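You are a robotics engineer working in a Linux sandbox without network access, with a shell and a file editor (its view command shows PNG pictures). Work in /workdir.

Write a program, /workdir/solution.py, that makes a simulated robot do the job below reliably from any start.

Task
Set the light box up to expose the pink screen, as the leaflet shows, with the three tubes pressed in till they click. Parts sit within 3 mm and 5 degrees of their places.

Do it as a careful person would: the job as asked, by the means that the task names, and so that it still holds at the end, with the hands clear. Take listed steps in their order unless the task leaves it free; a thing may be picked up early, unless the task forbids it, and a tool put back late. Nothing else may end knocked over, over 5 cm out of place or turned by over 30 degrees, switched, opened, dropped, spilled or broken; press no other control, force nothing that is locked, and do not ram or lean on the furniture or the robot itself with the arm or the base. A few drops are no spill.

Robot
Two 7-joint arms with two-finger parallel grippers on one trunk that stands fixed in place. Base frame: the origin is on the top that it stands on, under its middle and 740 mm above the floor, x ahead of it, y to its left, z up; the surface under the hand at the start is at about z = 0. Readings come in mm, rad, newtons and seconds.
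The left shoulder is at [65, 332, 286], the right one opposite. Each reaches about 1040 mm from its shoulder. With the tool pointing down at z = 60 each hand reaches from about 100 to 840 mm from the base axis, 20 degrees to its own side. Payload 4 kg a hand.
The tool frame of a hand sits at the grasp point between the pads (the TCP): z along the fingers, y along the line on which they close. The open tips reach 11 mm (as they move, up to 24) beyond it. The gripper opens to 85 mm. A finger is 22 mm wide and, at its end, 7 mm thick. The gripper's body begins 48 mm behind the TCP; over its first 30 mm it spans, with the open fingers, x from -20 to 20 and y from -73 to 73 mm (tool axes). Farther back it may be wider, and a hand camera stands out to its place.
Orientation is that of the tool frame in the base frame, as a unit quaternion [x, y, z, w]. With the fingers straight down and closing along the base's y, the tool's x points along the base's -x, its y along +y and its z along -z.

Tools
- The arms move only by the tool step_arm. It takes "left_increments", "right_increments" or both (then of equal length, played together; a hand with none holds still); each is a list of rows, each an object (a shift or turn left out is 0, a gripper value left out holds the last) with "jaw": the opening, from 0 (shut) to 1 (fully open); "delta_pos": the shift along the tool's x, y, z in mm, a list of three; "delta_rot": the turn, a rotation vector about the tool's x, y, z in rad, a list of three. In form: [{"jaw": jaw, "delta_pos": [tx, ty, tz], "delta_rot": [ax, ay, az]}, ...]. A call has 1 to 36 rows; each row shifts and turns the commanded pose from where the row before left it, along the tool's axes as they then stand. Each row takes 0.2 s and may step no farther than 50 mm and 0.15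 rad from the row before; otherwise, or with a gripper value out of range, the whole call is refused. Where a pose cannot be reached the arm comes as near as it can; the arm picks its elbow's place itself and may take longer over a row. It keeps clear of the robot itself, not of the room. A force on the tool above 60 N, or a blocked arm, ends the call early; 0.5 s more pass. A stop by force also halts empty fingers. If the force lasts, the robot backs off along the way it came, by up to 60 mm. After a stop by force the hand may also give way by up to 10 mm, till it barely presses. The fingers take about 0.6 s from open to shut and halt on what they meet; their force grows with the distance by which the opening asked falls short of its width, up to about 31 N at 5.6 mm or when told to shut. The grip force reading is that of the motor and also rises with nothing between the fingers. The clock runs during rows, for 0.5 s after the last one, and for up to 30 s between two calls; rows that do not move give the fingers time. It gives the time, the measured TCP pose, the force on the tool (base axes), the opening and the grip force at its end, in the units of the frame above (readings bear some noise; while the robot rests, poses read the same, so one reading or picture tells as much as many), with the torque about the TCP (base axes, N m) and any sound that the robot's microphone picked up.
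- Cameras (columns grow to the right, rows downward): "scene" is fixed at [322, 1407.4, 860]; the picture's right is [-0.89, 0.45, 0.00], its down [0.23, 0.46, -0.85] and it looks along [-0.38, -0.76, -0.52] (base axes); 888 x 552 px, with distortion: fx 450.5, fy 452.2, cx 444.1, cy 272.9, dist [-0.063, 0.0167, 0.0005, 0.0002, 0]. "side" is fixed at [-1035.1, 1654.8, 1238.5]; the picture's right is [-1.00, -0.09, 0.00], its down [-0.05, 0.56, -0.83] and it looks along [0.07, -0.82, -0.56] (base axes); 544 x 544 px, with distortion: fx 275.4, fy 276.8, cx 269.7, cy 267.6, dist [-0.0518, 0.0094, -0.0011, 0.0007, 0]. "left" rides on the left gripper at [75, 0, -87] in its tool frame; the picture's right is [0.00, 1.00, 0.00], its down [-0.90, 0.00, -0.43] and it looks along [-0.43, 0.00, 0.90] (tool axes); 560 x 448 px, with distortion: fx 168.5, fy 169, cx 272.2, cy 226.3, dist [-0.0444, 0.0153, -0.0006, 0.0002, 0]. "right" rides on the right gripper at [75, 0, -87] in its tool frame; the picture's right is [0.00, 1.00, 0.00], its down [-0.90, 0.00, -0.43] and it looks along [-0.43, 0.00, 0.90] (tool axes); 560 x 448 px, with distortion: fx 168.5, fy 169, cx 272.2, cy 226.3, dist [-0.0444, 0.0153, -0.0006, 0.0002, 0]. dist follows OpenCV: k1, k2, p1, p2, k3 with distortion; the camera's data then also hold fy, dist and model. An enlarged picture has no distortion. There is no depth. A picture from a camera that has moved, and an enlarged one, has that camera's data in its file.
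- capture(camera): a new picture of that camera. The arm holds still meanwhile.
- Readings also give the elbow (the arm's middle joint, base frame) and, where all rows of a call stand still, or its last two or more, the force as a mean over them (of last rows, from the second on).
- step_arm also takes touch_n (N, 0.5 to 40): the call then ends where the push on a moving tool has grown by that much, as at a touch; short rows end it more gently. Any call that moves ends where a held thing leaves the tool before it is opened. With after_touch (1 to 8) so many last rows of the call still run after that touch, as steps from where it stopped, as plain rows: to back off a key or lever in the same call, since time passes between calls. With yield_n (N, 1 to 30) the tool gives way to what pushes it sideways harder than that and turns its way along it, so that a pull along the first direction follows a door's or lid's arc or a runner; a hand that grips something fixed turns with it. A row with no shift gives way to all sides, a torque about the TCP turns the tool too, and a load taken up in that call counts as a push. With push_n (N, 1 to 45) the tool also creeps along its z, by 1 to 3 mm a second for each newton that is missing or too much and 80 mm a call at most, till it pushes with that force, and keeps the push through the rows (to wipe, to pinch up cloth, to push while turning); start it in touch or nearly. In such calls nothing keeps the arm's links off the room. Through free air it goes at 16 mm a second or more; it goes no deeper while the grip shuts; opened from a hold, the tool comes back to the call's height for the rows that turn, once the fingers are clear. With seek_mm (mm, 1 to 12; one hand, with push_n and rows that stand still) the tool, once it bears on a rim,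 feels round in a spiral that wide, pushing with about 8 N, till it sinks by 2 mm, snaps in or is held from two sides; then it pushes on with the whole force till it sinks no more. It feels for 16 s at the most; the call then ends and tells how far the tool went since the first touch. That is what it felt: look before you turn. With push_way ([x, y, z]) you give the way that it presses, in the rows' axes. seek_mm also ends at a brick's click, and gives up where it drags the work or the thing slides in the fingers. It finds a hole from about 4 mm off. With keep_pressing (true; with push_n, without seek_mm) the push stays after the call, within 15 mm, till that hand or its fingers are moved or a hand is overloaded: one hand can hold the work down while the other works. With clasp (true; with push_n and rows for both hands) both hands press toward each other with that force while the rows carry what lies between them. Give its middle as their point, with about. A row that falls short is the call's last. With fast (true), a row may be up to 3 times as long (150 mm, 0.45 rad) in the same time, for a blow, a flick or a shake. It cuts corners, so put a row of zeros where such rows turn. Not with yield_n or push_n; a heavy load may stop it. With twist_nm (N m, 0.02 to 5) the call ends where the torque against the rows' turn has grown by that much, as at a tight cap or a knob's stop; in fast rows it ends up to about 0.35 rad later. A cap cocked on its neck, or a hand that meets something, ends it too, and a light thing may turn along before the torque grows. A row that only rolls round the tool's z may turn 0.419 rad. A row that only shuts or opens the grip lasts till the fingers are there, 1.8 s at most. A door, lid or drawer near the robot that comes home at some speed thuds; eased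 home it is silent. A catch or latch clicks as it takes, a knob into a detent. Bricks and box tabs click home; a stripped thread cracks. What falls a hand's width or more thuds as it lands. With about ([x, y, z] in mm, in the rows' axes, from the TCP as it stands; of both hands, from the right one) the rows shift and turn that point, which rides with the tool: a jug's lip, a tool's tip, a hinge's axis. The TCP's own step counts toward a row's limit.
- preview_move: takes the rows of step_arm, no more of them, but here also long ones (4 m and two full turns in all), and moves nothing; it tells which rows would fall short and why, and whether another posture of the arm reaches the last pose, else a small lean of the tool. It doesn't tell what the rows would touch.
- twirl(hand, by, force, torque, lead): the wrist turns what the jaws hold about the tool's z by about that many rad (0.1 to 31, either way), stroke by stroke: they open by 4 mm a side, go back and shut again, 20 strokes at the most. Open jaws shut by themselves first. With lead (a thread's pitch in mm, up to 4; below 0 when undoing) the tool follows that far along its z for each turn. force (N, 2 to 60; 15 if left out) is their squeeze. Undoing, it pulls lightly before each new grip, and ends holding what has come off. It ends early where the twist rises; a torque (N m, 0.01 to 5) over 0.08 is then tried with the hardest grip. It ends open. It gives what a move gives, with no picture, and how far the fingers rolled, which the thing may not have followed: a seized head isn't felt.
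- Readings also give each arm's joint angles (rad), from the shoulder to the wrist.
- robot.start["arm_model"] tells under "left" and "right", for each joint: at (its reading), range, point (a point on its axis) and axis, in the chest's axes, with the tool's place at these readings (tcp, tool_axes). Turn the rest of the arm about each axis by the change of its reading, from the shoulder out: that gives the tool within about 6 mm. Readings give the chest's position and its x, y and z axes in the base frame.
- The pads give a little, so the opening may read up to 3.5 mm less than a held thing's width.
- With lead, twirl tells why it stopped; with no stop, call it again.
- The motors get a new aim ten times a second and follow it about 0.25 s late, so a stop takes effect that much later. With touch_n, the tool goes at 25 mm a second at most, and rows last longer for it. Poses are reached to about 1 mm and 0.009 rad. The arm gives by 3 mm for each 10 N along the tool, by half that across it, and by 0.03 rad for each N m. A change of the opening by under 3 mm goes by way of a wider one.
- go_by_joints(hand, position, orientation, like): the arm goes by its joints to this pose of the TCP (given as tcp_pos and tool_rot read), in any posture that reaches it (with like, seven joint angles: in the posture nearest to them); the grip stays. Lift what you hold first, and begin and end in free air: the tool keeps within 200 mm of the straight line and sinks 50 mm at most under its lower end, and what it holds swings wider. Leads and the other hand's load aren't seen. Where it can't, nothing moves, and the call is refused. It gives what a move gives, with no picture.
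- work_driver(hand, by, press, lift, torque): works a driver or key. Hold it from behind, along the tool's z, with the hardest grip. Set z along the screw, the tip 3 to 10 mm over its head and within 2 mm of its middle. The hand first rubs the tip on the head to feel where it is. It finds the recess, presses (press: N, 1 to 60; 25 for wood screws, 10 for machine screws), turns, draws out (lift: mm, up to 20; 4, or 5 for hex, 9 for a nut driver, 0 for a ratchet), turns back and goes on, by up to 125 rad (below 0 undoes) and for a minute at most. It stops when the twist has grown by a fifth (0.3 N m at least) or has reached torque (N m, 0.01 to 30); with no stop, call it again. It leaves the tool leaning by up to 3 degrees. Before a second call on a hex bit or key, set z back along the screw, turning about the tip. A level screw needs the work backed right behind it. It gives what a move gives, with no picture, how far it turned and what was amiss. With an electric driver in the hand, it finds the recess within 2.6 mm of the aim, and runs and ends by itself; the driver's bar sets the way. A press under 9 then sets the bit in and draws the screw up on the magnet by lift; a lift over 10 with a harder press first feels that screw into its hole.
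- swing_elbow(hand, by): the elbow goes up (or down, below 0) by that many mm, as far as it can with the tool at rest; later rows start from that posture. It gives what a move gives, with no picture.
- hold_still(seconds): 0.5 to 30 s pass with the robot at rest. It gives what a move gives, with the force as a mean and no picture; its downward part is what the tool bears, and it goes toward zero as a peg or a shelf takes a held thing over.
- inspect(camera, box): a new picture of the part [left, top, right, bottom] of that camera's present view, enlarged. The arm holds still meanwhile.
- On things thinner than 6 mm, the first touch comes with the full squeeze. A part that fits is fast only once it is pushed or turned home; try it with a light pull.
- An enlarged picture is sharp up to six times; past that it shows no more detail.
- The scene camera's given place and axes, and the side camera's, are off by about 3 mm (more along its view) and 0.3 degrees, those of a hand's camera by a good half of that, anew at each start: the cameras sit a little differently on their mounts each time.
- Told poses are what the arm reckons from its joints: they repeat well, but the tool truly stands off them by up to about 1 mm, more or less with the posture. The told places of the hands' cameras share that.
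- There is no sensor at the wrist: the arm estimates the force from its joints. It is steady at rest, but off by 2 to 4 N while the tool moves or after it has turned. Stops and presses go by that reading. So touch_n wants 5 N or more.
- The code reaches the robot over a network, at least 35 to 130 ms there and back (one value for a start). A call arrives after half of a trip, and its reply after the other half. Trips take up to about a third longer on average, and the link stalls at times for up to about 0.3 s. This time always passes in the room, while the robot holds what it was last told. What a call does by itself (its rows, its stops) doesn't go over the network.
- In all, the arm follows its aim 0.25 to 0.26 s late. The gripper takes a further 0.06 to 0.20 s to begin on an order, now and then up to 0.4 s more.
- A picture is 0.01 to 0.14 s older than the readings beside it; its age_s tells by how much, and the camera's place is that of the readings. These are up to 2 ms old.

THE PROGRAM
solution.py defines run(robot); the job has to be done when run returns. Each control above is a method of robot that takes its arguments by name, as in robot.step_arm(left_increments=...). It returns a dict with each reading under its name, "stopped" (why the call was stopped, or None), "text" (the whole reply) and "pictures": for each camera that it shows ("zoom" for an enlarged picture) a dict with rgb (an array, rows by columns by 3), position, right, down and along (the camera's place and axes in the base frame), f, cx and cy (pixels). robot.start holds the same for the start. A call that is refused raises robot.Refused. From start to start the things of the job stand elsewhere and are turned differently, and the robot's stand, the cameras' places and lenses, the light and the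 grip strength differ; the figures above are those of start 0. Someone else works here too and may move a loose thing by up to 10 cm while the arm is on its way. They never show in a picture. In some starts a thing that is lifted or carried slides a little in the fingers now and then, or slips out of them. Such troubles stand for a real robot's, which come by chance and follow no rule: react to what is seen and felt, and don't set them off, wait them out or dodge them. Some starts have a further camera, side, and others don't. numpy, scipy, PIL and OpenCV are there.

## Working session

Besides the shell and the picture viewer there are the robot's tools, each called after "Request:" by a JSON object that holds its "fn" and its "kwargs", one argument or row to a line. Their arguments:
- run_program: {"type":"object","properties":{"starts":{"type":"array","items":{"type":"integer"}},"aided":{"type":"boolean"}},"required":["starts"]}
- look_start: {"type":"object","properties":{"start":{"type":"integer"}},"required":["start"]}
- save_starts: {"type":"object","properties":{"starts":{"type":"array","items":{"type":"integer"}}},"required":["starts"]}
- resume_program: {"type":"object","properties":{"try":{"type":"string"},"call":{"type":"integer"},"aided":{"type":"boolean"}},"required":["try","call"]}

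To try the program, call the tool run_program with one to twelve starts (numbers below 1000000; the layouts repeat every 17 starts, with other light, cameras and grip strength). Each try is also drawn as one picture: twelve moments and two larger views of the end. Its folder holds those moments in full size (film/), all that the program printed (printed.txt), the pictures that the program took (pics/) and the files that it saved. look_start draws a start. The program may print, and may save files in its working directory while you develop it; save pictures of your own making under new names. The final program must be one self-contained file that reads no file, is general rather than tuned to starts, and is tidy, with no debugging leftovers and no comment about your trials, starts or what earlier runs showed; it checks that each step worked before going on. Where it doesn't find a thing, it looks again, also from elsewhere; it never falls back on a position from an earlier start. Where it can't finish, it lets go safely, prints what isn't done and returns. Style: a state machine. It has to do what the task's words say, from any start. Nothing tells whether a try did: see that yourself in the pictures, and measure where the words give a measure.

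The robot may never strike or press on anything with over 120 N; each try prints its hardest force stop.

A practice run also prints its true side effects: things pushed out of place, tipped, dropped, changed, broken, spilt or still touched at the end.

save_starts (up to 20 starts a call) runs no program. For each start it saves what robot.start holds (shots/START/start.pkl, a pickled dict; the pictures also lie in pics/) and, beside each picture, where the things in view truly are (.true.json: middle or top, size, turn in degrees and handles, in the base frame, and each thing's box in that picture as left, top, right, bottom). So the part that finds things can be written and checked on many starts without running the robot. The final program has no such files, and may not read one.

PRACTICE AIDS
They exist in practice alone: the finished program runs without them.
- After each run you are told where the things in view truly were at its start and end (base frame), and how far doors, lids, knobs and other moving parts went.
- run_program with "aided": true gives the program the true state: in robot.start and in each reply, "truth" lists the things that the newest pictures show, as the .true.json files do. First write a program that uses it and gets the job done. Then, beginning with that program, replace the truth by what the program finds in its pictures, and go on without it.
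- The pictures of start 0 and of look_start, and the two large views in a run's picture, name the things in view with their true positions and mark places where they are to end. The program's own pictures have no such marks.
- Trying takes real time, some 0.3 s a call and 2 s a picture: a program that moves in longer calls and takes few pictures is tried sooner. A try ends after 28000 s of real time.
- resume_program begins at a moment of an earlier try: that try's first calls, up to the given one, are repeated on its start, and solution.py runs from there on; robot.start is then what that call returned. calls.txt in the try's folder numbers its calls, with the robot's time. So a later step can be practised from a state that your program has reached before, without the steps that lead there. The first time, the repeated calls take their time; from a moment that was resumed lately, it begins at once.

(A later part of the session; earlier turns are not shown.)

```bash
cd /workdir && cp solution.py dev/sol_016.py && sed -n '/== choose tube/,$p' runs/016_start0/log.txt | awk '/plan film glass/{f=1} f' | cut -c1-175 | grep -v "measure_held" | head -170
```

```text
   plan film glass [398.1 382.3   8.1] yaw -85.8 tilt 0.0 sc 0.84 left cost 0.4 at [ 0.  79.   6.6] lean 0 open 28  [360.8  65.6  51. ]
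== approach film glass cpu 22
  226.9 r step 7 [315.9, 91.6, 259.8] F[-0.9, -2.8, 1.1] w85.0 q3=-0.6 q7=0.2 
  232.9 r go_b 0 [149.7, -649.3, 320.4] F[-0.5, -2.0, 1.2] w85.0 q3=0.1 q7=0.0 
  234.4 l step 2J [150.1, 649.7, 319.7] F[-1.1, -0.3, 2.6] w28.0 q3=0.2 q7=0.0 
  240.2 l step 26 [531.4, 391.9, 158.4] F[-0.5, -0.4, 2.9] w28.0 q3=-0.3 q7=-1.7 
   search#54 film glass v38-38:  [398.8 382.    8.1] yaw -85.9 tilt 0.1 sc 0.88
  243.7 l step 5 [476.0, 388.4, 83.2] F[-1.7, 0.1, 2.9] w28.0 q3=-0.2 q7=-1.7 
   search#55 film glass v39-40:  [399.  382.    8.6] yaw -85.9 tilt 0.1 sc 0.93
   search#56 film glass v38-40:  [399.  382.    8.5] yaw -85.9 tilt 0.1 sc 0.92
== grip film glass cpu 25
  247.6 l step 1 [476.9, 387.4, 71.3] F[-0.7, 0.1, 2.8] w28.0 q3=-0.2 q7=-1.7 
  248.4 l step 1 [478.1, 388.3, 71.4] F[-1.6, -0.2, 2.0] w28.0 q3=-0.2 q7=-1.7 
  251.2 l step 11 T6 [479.0, 387.0, 39.2] F[1.4, 0.3, 1.3] w28.0 q3=-0.2 q7=-1.7 
  252.3 l step 2J [478.3, 387.1, 39.3] F[1.1, 0.4, 1.5] w11.9 q3=-0.2 q7=-1.7 
  253.9 l step 5 [478.5, 387.5, 69.9] F[0.7, 0.8, -2.7] w11.9 q3=-0.2 q7=-1.7 
== carry film glass cpu 25
   fit#57 <genexpr> v[41] film glass [400.4 382.2  36.6] yaw -85.7 tilt 1.8 sc 0.82 d [-0.2  0.6 -1.9] [ 1.5 -0.2  0.1]
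   fit#58 <genexpr> v[41] film glass [400.4 382.3  36.1] yaw -85.6 tilt 1.5 sc 0.85 d [-0.4  0.6 -2.4] [ 1.2 -0.2  0.2]
  260.2 l step 20 [439.9, 64.2, 115.7] F[0.4, 0.0, -3.2] w11.9 q3=-0.3 q7=-2.4 
== align film glass cpu 26
   fit#59 <genexpr> v[42] film glass [360.9  65.7  83.5] yaw -89.7 tilt 0.5 sc 0.81 d [-0.3 -0.  -1.3] [-0.  -0.1  0.1]
   fit#60 <genexpr> v[42] film glass [360.9  65.8  83.2] yaw -89.7 tilt 0.3 sc 0.82 d [-0.4 -0.1 -1.6] [-0.2 -0.   0.2]
   fit#61 align v[42] light box [360.8  64.1  -0.9] yaw -90.1 tilt 0.3 sc 0.60 d [ 1.6 -0.2  0.1] [-0.  -0.1 -0.2]
  262.1 l step 1 [439.8, 62.1, 102.0] F[-0.2, -0.3, -2.4] w11.9 q3=-0.3 q7=-2.4 
   fit#62 <genexpr> v[43, 44] film glass [360.7  64.1  69.4] yaw -90.2 tilt 0.1 sc 0.82 d [-0.1  0.  -0.4] [-0.2  0.   0.1]
   fit#63 <genexpr> v[43, 44] film glass [360.7  64.1  69.4] yaw -90.1 tilt 0.1 sc 0.82 d [-0.1  0.  -0.5] [-0.3  0.   0.1]
   fit#64 align v[43, 44] light box [361.3  66.4  -0.7] yaw -90.3 tilt 0.2 sc 0.65 d [-2.3  0.4  0.1] [-0.1  0.1 -0.2]
  264.2 l step 1 [440.0, 64.5, 102.0] F[0.4, -0.3, -1.4] w11.9 q3=-0.3 q7=-2.4 
== seat film glass cpu 26
  266.6 l step 8 T7 [440.5, 63.8, 82.4] F[0.3, -0.3, -3.1] w11.9 q3=-0.3 q7=-2.4 stopped in row 8 (left hand): TOUCH's line, as far along as th
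   fit#65 <genexpr> v[45] film glass [361.2  66.1  50.9] yaw -90.0 tilt 0.8 sc 0.81 d [ 0.3 -0.2  0.9] [-0.8 -0.4  0.2]
   fit#66 <genexpr> v[45] film glass [361.2  66.   51.1] yaw -90.1 tilt 0.6 sc 0.81 d [ 0.4 -0.2  1.2] [-0.6 -0.4  0.2]
   misfit [0.2 0.4 1. ]
== release film glass cpu 26
  269.3 l step 2J [440.0, 63.3, 82.7] F[-0.1, 0.9, -0.6] w20.6 q3=-0.3 q7=-2.4 
== check film glass cpu 26
  270.7 l step 4 [440.2, 63.4, 107.2] F[1.0, 0.8, -1.5] w20.6 q3=-0.3 q7=-2.3 
  271.7 l step 2 [441.3, 62.8, 152.3] F[-0.5, 1.1, -0.9] w20.6 q3=-0.3 q7=-2.3 
  273.3 l step 2J [441.5, 62.7, 152.2] F[-0.5, 0.2, -0.5] w85.0 q3=-0.3 q7=-2.3 
   fit#67 check v[46, 47] light box [361.2  65.3  -0.3] yaw -90.3 tilt 0.2 sc 0.78 d [ 1.1 -0.   0.5] [ 0.  -0.1 -0. ]
   fit#68 check v[46, 47] film glass [361.1  65.   51.6] yaw -90.3 tilt 0.4 sc 0.78 d [ 1.2 -0.1  0.7] [ 0.6 -0.  -0.3]
   misfit [1.3 0.3 0.6]
== choose film glass cpu 26
   plan screen [ 436.1 -228.1    6.8] yaw 93.4 tilt 0.7 sc 0.76 right cost 0.4 at [  0.  -61.5  12.8] lean 0 open 36  [361.1  65.   56.6]
== approach screen cpu 26
  276.3 l step 5 [441.5, 63.3, 260.2] F[1.0, 1.6, -1.6] w85.0 q3=-0.3 q7=-2.3 
  283.6 l go_b 0 [149.9, 650.1, 320.3] F[1.7, 0.1, -0.4] w85.0 q3=0.1 q7=0.0 
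  285.0 r step 2J [150.0, -649.3, 320.3] F[0.2, -1.0, 0.8] w35.7 q3=0.1 q7=0.0 
  291.2 r step 28 [440.2, -226.5, 163.4] F[-1.2, -3.1, -0.7] w35.7 q3=-0.5 q7=-2.0 
   search#69 screen v48-48:  [ 434.8 -227.2    7.6] yaw 93.5 tilt 0.2 sc 0.87
  294.4 r step 5 [496.3, -223.9, 88.8] F[-2.2, -0.7, 0.8] w35.7 q3=-0.4 q7=-2.1 
   search#70 screen v49-50:  [ 434.5 -227.2    8.3] yaw 93.4 tilt 0.2 sc 0.91
   search#71 screen v48-50:  [ 434.6 -227.3    8.2] yaw 93.4 tilt 0.2 sc 0.89
== grip screen cpu 28
  297.7 r step 1 [496.9, -223.1, 76.9] F[-0.7, -1.0, 0.7] w35.7 q3=-0.4 q7=-2.1 
  300.4 r step 11 T6 [495.5, -223.8, 44.7] F[-0.7, 0.7, 0.0] w35.7 q3=-0.4 q7=-2.1 
  301.8 r step 2J [495.6, -223.7, 44.9] F[0.4, 0.6, -0.8] w19.9 q3=-0.4 q7=-2.1 
  303.4 r step 5 [496.1, -223.4, 74.9] F[-0.4, -1.4, -2.0] w19.9 q3=-0.4 q7=-2.1 
== carry screen cpu 28
   fit#72 <genexpr> v[51] screen [ 433.9 -227.1   37.6] yaw 93.6 tilt 0.4 sc 0.79 d [-0.1  0.3 -0.3] [ 0.1 -0.   0.2]
   fit#73 <genexpr> v[51] screen [ 433.8 -227.1   37.4] yaw 93.7 tilt 0.5 sc 0.79 d [-0.2  0.4 -0.5] [0.2 0.  0.2]
  312.2 r step 33 [299.7, 65.8, 127.0] F[-1.1, -0.3, -1.5] w19.9 q3=-1.2 q7=-0.2 
== align screen cpu 28
   fit#74 <genexpr> v[52] screen [361.1  64.3  89.7] yaw -90.7 tilt 0.6 sc 0.83 d [-0.3 -0.2  0.3] [-0.1 -0.   0.1]
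   fit#75 <genexpr> v[52] screen [361.1  64.3  89.8] yaw -90.7 tilt 0.6 sc 0.83 d [-0.3 -0.3  0.4] [-0.2 -0.   0.1]
   fit#76 align v[52] film glass [360.7  65.9  52.2] yaw -90.3 tilt 0.2 sc 0.80 d [-0.9 -0.4  0.7] [ 0.1  0.1 -0.1]
  314.1 r step 1 [299.6, 67.5, 110.1] F[-0.8, 0.4, -0.9] w19.9 q3=-1.2 q7=-0.2 
  314.9 r step 1 [299.0, 66.5, 110.8] F[-0.3, 0.7, -1.5] w19.9 q3=-1.2 q7=-0.2 
   fit#77 <genexpr> v[53, 54] screen [360.5  66.   73.9] yaw -90.1 tilt 0.3 sc 0.84 d [0.1 0.  0.2] [-0.2  0.   0.1]
   fit#78 <genexpr> v[53, 54] screen [360.5  66.   73.9] yaw -90.1 tilt 0.3 sc 0.84 d [0.1 0.  0.2] [-0.3  0.   0.1]
   fit#79 align v[53, 54] film glass [360.8  65.9  52.2] yaw -90.2 tilt 0.2 sc 0.82 d [-0.1  0.1  0. ] [0.1 0.  0.1]
  317.0 r step 1 [299.0, 66.3, 110.1] F[-0.4, 0.9, -1.6] w19.9 q3=-1.2 q7=-0.2 
== seat screen cpu 29
  319.3 r step 8 T7 [299.3, 66.6, 93.0] F[-1.2, -1.6, -1.3] w19.9 q3=-1.1 q7=-0.3 stopped in row 8 (right hand): TOUCH's line, as far along as t
   fit#80 <genexpr> v[55] screen [361.3  66.2  56.4] yaw -90.3 tilt 0.4 sc 0.79 d [-0.1  0.  -0.4] [ 0.  -0.1 -0.1]
   fit#81 <genexpr> v[55] screen [361.3  66.2  56.3] yaw -90.3 tilt 0.5 sc 0.79 d [-0.1  0.1 -0.6] [ 0.1 -0.1 -0.1]
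   misfit [0.5 0.9 0.3]
== release screen cpu 29
  321.8 r step 2J [298.9, 65.7, 93.0] F[0.1, -0.2, 0.5] w29.0 q3=-1.1 q7=-0.3 
== check screen cpu 29
  323.2 r step 4 [298.9, 65.7, 117.1] F[0.7, -0.9, -1.0] w29.0 q3=-1.1 q7=-0.2 
  324.1 r step 2 [298.5, 66.1, 163.2] F[0.3, -0.4, -1.4] w29.0 q3=-1.2 q7=-0.2 
  325.7 r step 2J [298.9, 66.0, 163.1] F[1.0, -0.1, -1.2] w85.0 q3=-1.2 q7=-0.2 
   fit#82 check v[56, 57] film glass [360.7  66.1  51.7] yaw -90.3 tilt 0.4 sc 0.80 d [-0.2 -0.1 -0.5] [ 0.2 -0.  -0. ]
   fit#83 check v[56, 57] screen [361.1  66.1  56.3] yaw -90.1 tilt 0.1 sc 0.85 d [ 0.1 -0.2 -0. ] [-0.4  0.   0.2]
   misfit [0.3 0.9 0.2]
== choose screen cpu 29
   plan pad [ 287.2 -204.8    7.5] yaw 104.3 tilt 0.6 sc 0.53 left cost 1.0 at [38.   0.  36.3] lean 0 open 31.4  [361.1  66.1  57.3]
== approach pad cpu 29
  328.8 r step 5 [298.4, 65.8, 260.6] F[0.5, -0.5, -0.1] w85.0 q3=-1.3 q7=-0.1 
  333.6 r go_b 0 [150.3, -649.8, 320.4] F[-0.7, -0.9, -0.2] w85.0 q3=0.0 q7=-0.0 
  335.2 l step 2J [150.1, 650.1, 320.1] F[1.1, 0.1, -1.6] w31.1 q3=0.1 q7=0.0 
  343.0 l step 36 [257.6, 11.3, 218.7] F[-0.3, 0.5, 0.0] w31.1 q3=-1.1 q7=-0.8 
  345.8 l step 11 [220.4, -182.8, 187.2] F[1.1, 0.8, -1.0] w31.1 q3=-1.0 q7=-0.5 
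  346.6 l step 1 [222.9, -182.6, 187.2] F[0.6, -0.1, -0.2] w31.1 q3=-1.0 q7=-0.5 
   search#84 pad v58-58:  [ 285.4 -204.7    8.5] yaw 104.1 tilt 1.2 sc 0.64
  349.7 l step 5 [277.0, -168.8, 112.6] F[0.7, 0.1, 0.2] w31.1 q3=-1.0 q7=-0.4 
   search#85 pad v59-60:  [ 285.8 -204.2    8.2] yaw 104.3 tilt 0.3 sc 0.50
   search#86 pad v58-60:  [ 285.7 -204.3    8.1] yaw 104.2 tilt 0.5 sc 0.71
== grip pad cpu 31
  352.9 l step 1 [276.9, -167.6, 99.8] F[-0.1, 0.5, -0.3] w31.1 q3=-0.9 q7=-0.4 
  355.7 l step 11 T6 [276.8, -167.4, 68.3] F[1.5, 1.2, 0.1] w31.1 q3=-0.9 q7=-0.4 
  356.9 l step 2J [276.9, -167.4, 68.4] F[1.9, 0.9, 0.4] w16.1 q3=-0.9 q7=-0.4 
  358.4 l step 5 [276.4, -167.1, 98.8] F[0.8, 0.0, -1.4] w16.1 q3=-1.0 q7=-0.4 
== carry pad cpu 31
   fit#87 <genexpr> v[61] pad [ 285.2 -203.8   37.9] yaw 104.2 tilt 0.5 sc 0.77 d [ 0.1 -0.2 -0.1] [-0.3 -0.5  0.1]
   fit#88 <genexpr> v[61] pad [ 285.2 -203.8   37.9] yaw 104.3 tilt 0.5 sc 0.77 d [ 0.1 -0.2 -0.1] [-0.3 -0.5  0.1]
  363.9 l step 17 [361.2, 104.7, 161.5] F[1.4, -0.5, -1.6] w16.1 q3=-1.3 q7=0.1 
== align pad cpu 31
   fit#89 <genexpr> v[62] pad [360.9  65.7 101.2] yaw 89.8 tilt 0.4 sc 0.63 d [-0.1 -0.  -0.5] [ 0.   0.1 -0.1]
   fit#90 <genexpr> v[62] pad [359.1  65.6 104.8] yaw 89.7 tilt 1.8 sc 0.75 d [-0.2  1.8  3.2] [ 1.7  0.1 -0.2]
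   fit#91 align v[62] screen [361.   65.5  56.5] yaw -90.3 tilt 0.1 sc 0.93 d [ 0.6 -0.1  0.2] [-0.  -0.  -0.2]
  365.9 l step 1 [361.9, 103.8, 142.8] F[0.1, 0.4, -0.8] w16.1 q3=-1.2 q7=0.1 
   fit#92 <genexpr> v[63, 64] pad [363.4  65.4  82.1] yaw 90.0 tilt 1.7 sc 0.62 d [ 0.  -1.9 -3.6] [-1.6  0.1  0.1]
   fit#93 <genexpr> v[63, 64] pad [363.4  65.4  81.9] yaw 90.0 tilt 1.7 sc 0.63 d [-0.1 -1.9 -3.8] [-1.7  0.1  0.2]
   fit#94 align v[63, 64] screen [361.1  65.6  56.3] yaw -90.2 tilt 0.1 sc 0.93 d [-0.1  0.1 -0.2] [-0.  -0.   0.1]
  368.0 l step 1 [361.4, 103.2, 145.6] F[0.9, 0.1, -0.7] w16.1 q3=-1.2 q7=0.1 
  368.8 l step 1 [361.8, 103.7, 146.0] F[0.4, 0.8, -1.4] w16.1 q3=-1.2 q7=0.1 
   fit#95 <genexpr> v[65, 66] pad [361.1  65.2  85.1] yaw 89.8 tilt 0.3 sc 0.64 d [-0.1 -0.  -0.2] [0.  0.1 0. ]
   fit#96 <genexpr> v[65, 66] pad [361.1  65.2  85.1] yaw 89.8 tilt 0.3 sc 0.64 d [-0.1 -0.  -0.2] [-0.   0.1  0. ]
   fit#97 align v[65, 66] screen [360.8  65.6  56.1] yaw -90.3 tilt 0.1 sc 0.92 d [ 0.  -0.3 -0.2] [-0.   0.  -0.1]
  371.0 l step 1 [361.5, 103.8, 146.1] F[0.5, -0.2, -2.4] w16.1 q3=-1.2 q7=0.1 
== seat pad cpu 31
  374.1 l step 12 T7 [360.9, 103.8, 117.7] F[0.3, 0.3, 1.0] w16.1 q3=-1.2 q7=0.1 stopped in row 12 (left hand): TOUCH's line, as far along as t
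   fit#98 <genexpr> v[67] pad [360.7  65.6  57.8] yaw 89.8 tilt 0.1 sc 0.91 d [ 0.1 -0.1  1. ] [-0.  -0.2  0. ]
   fit#99 <genexpr> v[67] pad [360.7  65.6  57.9] yaw 89.8 tilt 0.2 sc 0.91 d [ 0.1 -0.1  1.1] [-0.  -0.2  0. ]
   misfit [0.1 0.8 0.2]
== release pad cpu 31
  376.0 l step 1 [361.0, 103.8, 117.7] F[0.3, -0.3, 1.0] w16.1 q3=-1.2 q7=0.1 
  377.4 l step 2J [361.0, 103.8, 117.6] F[0.0, 0.2, 1.4] w24.8 q3=-1.2 q7=0.1 
== check pad cpu 31
  378.8 l step 4 [361.6, 104.0, 142.0] F[0.1, 1.0, 0.2] w24.8 q3=-1.2 q7=0.1 
  379.7 l step 2 [361.9, 104.1, 188.0] F[-1.2, 0.2, 0.0] w24.8 q3=-1.3 q7=0.2 
  381.3 l step 2J [361.7, 104.2, 187.9] F[-0.2, 0.7, 0.7] w85.0 q3=-1.3 q7=0.2 
   fit#100 check v[68, 69] screen [361.1  65.5  56.2] yaw -90.2 tilt 0.1 sc 0.89 d [0.  0.2 0.2] [ 0.1 -0.   0.2]
   fit#101 check v[68, 69] pad [360.9  65.6  57.6] yaw 89.8 tilt 0.0 sc 0.80 d [-0.1 -0.2 -0.2] [-0.1  0.1  0. ]
   misfit [0.1 0.6 0.2]
== choose pad cpu 32
   plan ring [214.8 -54.6   0.3] yaw -0.0 tilt 1.0 sc 0.72 left cost 0.2 at [0.  0.  4.2] lean 0 open 58  [361.  103.6  85.6]
== approach ring cpu 32
  384.1 l step 2J [361.7, 104.2, 187.8] F[-0.2, 0.7, 0.8] w58.4 q3=-1.3 q7=0.2 
  385.4 l step 4 [362.1, 103.7, 260.6] F[-0.4, -0.7, 1.2] w58.4 q3=-1.4 q7=0.3 
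  391.2 l go_b 0 [217.1, 3.7, 259.8] F[2.0, 1.6, -2.2] w58.4 q3=-0.1 q7=2.0 
  393.0 l step 5 [216.7, 2.8, 147.4] F[1.8, 0.4, -0.2] w58.4 q3=-0.1 q7=2.0 
   search#102 ring v70-70:  [214.9 -54.1  -0.4] yaw -0.0 tilt 0.4 sc 0.75
  395.8 l step 5 [215.2, -54.5, 73.2] F[1.1, 0.1, -0.8] w58.4 q3=-0.0 q7=1.9 
   search#103 ring v71-72:  [215.1 -53.9   0. ] yaw 0.0 tilt 0.3 sc 0.81
   search#104 ring v70-72:  [214.9 -53.9   0.4] yaw 0.0 tilt 0.3 sc 0.80
== grip ring cpu 32
  398.1 l step 1 [215.0, -53.6, 60.2] F[1.9, 0.3, -1.1] w58.4 q3=-0.0 q7=1.9 
  400.9 l step 11 T6 [215.2, -53.4, 28.4] F[-1.7, 0.1, 0.9] w58.4 q3=-0.0 q7=1.9 
  402.1 l step 2J [215.1, -53.3, 28.2] F[-1.5, 0.3, 0.8] w42.0 q3=-0.0 q7=1.9 
  403.6 l step 5 [214.7, -54.1, 58.6] F[-0.4, -0.5, -2.1] w42.0 q3=-0.0 q7=1.9 
== carry ring cpu 32
   fit#105 <genexpr> v[73] ring [214.3 -54.1  30.2] yaw 0.0 tilt 0.3 sc 0.82 d [-0.2 -0.  -0.2] [ 0. -0. -0.]
   fit#106 <genexpr> v[73] ring [214.3 -54.1  30.2] yaw 0.0 tilt 0.3 sc 0.82 d [-0.2 -0.1 -0.2] [-0.  0. -0.]
  409.1 l step 18 [360.2, 104.5, 176.5] F[-3.5, -0.4, -0.8] w42.0 q3=0.5 q7=1.1 
== align ring cpu 32
   fit#107 <genexpr> v[74] ring [360.3 104.1 148.5] yaw 90.2 tilt 0.4 sc 0.85 d [-0.   0.1 -0.1] [ 0.2  0.1 -0. ]
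   fit#108 <genexpr> v[74] ring [360.2 104.1 148.4] yaw 90.2 tilt 0.6 sc 0.85 d [-0.   0.2 -0.2] [ 0.3  0.2 -0. ]
   fit#109 align v[74] pad [361.1  65.6  58. ] yaw 89.9 tilt 0.1 sc 0.84 d [ 0.1 -0.2  0.4] [-0.  0.  0.]
  411.1 l step 1 [360.5, 104.0, 159.2] F[-2.2, 0.7, 0.1] w42.0 q3=0.5 q7=1.2 
   fit#110 <genexpr> v[75, 76] ring [361.  104.1 131. ] yaw 89.7 tilt 0.2 sc 0.87 d [-0.   0.1  0. ] [-0.1  0.1  0. ]
   fit#111 <genexpr> v[75, 76] ring [361.  104.1 131. ] yaw 89.7 tilt 0.2 sc 0.87 d [-0.1  0.1  0. ] [-0.1  0.1  0. ]
   fit#112 align v[75, 76] pad [361.   66.1  57.7] yaw 89.9 tilt 0.2 sc 0.82 d [ 0.5  0.1 -0.3] [-0.1 -0.2  0. ]
  413.2 l step 1 [360.9, 104.7, 159.2] F[-2.7, -0.3, -0.7] w42.0 q3=0.5 q7=1.2 
== seat ring cpu 32
  417.1 l step 17 T7 [361.2, 104.6, 114.2] F[0.6, 1.3, -1.8] w42.0 q3=0.4 q7=1.2 stopped in row 17 (left hand): TOUCH's line, as far along as t
   fit#113 <genexpr> v[77] ring [361.5 104.   86.3] yaw 90.1 tilt 0.2 sc 0.71 d [-0.1  0.1  0. ] [ 0.5  0.1 -0. ]
```

View /workdir/runs/016_start0/film.png

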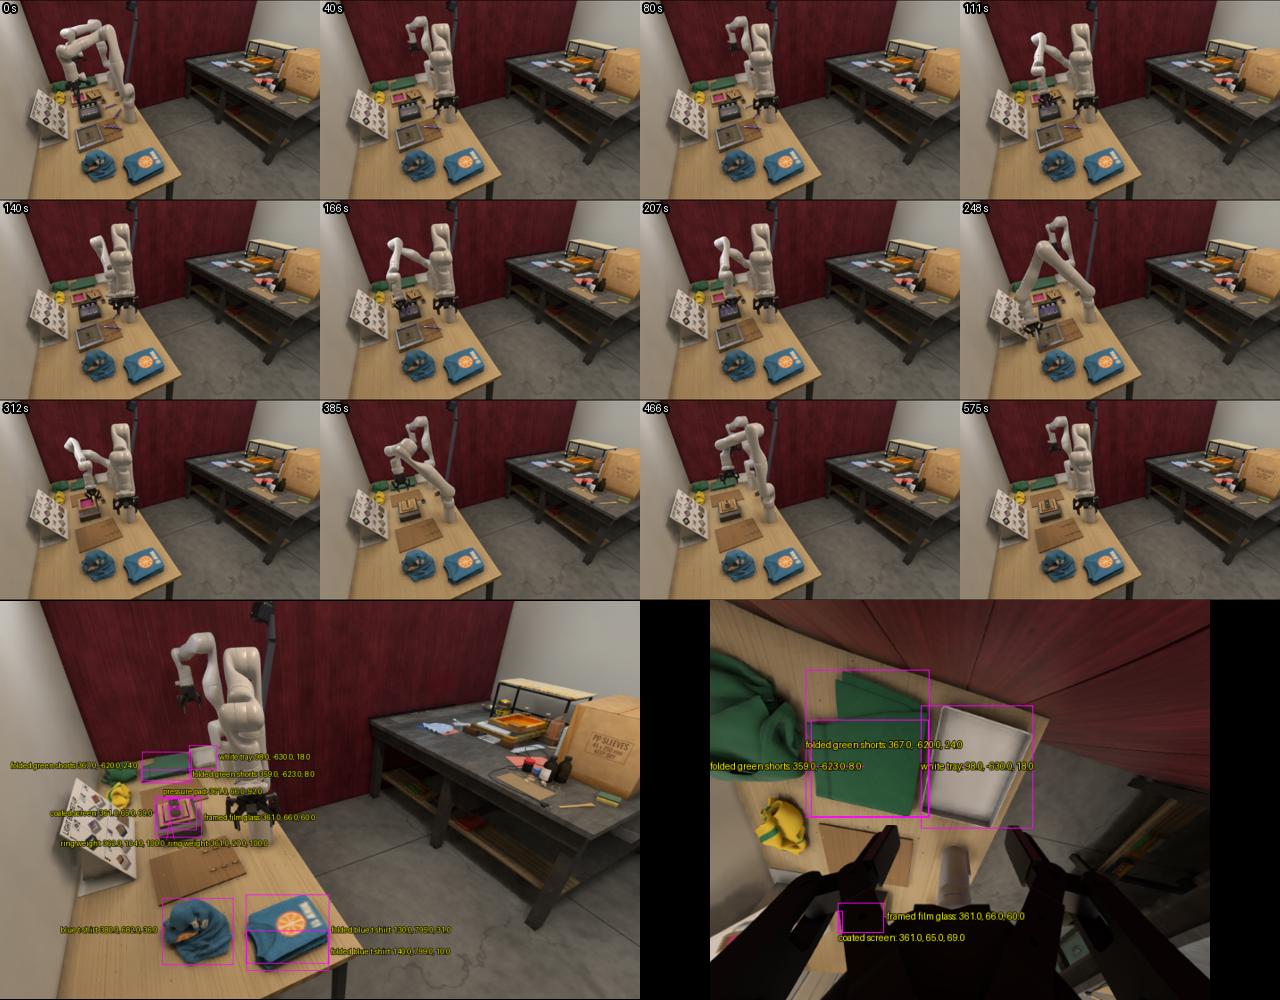

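```bash
cd /workdir && grep -n "heard\|TROUBLE" runs/016_start0/log.txt | cut -c1-140; awk '/plan ring/{n++} n==2' runs/016_start0/log.txt | cut -c1-175 | head -24; python dev/show.py 016_0 61 64:1 89 90
```

```text
51:  117.4 r step 11 T14 [360.5, 66.0, 48.9] F[-0.6, -0.6, 7.8] w15.0 q3=-0.5 q7=0.2  heard: snap
57:  121.0 r step 2J [360.6, 65.9, 49.6] F[-0.2, 0.8, 0.7] w24.1 q3=-0.5 q7=0.2  heard: pop
59:  122.2 r step 2J [360.7, 65.9, 49.6] F[0.4, 0.5, 0.6] w15.0 q3=-0.5 q7=0.2  heard: snap
102:  162.6 r step 11 T14 [404.8, 65.8, 48.9] F[-2.4, -3.6, 10.4] w15.0 q3=-0.5 q7=0.3  heard: snap
108:  165.7 r step 2J [405.3, 66.8, 48.6] F[-0.2, 1.0, -1.4] w23.4 q3=-0.5 q7=0.3  heard: pop
110:  167.1 r step 2J [405.0, 66.5, 48.8] F[-1.9, 0.0, -0.1] w15.0 q3=-0.5 q7=0.3  heard: snap
152:  211.9 r step 11 T14 [316.8, 70.5, 51.2] F[-3.5, -3.6, 11.7] w15.0 q3=-0.5 q7=0.1  heard: snap
158:  215.2 r step 2J [317.1, 70.2, 51.2] F[-0.4, -1.2, 1.4] w24.1 q3=-0.5 q7=0.1  heard: pop
160:  216.4 r step 2J [316.7, 70.1, 51.3] F[-2.0, -1.9, 1.8] w15.0 q3=-0.5 q7=0.1  heard: snap
368:!! TROUBLE the fingers shut to 38.8 mm, not 42
   plan ring [  60.5 -139.5   -0.4] yaw 0.0 tilt 0.7 sc 0.72 left cost 0.5 at [0.  0.  4.2] lean 0 open 58  [360.9  27.8  85.6]
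== approach ring cpu 33
  426.0 l step 2J [360.5, 103.6, 184.6] F[1.4, 0.0, 0.0] w58.4 q3=0.5 q7=1.1 
  435.0 l step 35 [59.4, -192.4, 146.7] F[1.2, 0.1, -2.1] w58.4 q3=0.0 q7=1.6 
  435.8 l step 1 [58.8, -193.4, 148.9] F[1.8, 0.7, -1.5] w58.4 q3=0.0 q7=1.6 
   search#117 ring v80-80:  [  61.9 -139.    -0.3] yaw 0.0 tilt 1.0 sc 0.72
  438.6 l step 5 [59.8, -139.3, 72.0] F[1.3, 0.8, -3.2] w58.4 q3=0.0 q7=1.6 
   search#118 ring v81-82:  [  61.3 -138.9    0.3] yaw -0.0 tilt 0.2 sc 0.80
   search#119 ring v80-82:  [  61.4 -139.     0.3] yaw 0.0 tilt 0.1 sc 0.79
== grip ring cpu 35
  441.1 l step 1 [61.7, -139.4, 60.6] F[0.8, -0.3, -2.1] w58.4 q3=0.0 q7=1.6 
  443.9 l step 11 T6 [61.4, -138.1, 27.8] F[0.6, 0.1, 0.3] w58.4 q3=-0.0 q7=1.6 
  445.8 l step 2J [61.4, -138.1, 27.7] F[0.3, -0.1, 0.4] w38.8 q3=0.0 q7=1.6 
!! TROUBLE the fingers shut to 38.8 mm, not 42
== recover ring cpu 35
  448.3 l step 2J [61.4, -138.1, 27.6] F[0.6, 0.2, 0.5] w47.6 q3=0.0 q7=1.6 
  449.6 l step 4 [61.2, -138.5, 52.2] F[0.8, 0.2, 0.6] w47.6 q3=-0.0 q7=1.6 
  450.6 l step 2 [61.3, -138.0, 99.0] F[0.3, 0.3, 0.2] w47.6 q3=0.0 q7=1.6 
== survey ring cpu 35
  452.8 l step 7 [62.0, -138.8, 259.6] F[0.8, -0.4, -0.3] w47.6 q3=-0.0 q7=1.6 
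  454.1 l step 2J [62.0, -138.8, 259.5] F[1.1, -0.1, -0.5] w85.0 q3=-0.0 q7=1.6 
  466.3 l go_b 0 [290.2, 80.1, 290.5] F[-1.0, -1.1, 2.5] w85.0 q3=0.1 q7=-2.4 
  470.0 l go_b 0 [289.7, 279.7, 290.5] F[-0.2, 0.6, 1.7] w85.0 q3=0.0 q7=-1.8 
  474.1 l go_b 0 [289.7, 479.9, 289.8] F[-0.4, -0.8, 2.5] w85.0 q3=0.1 q7=-1.0 
(1120, 1210, 3)
```

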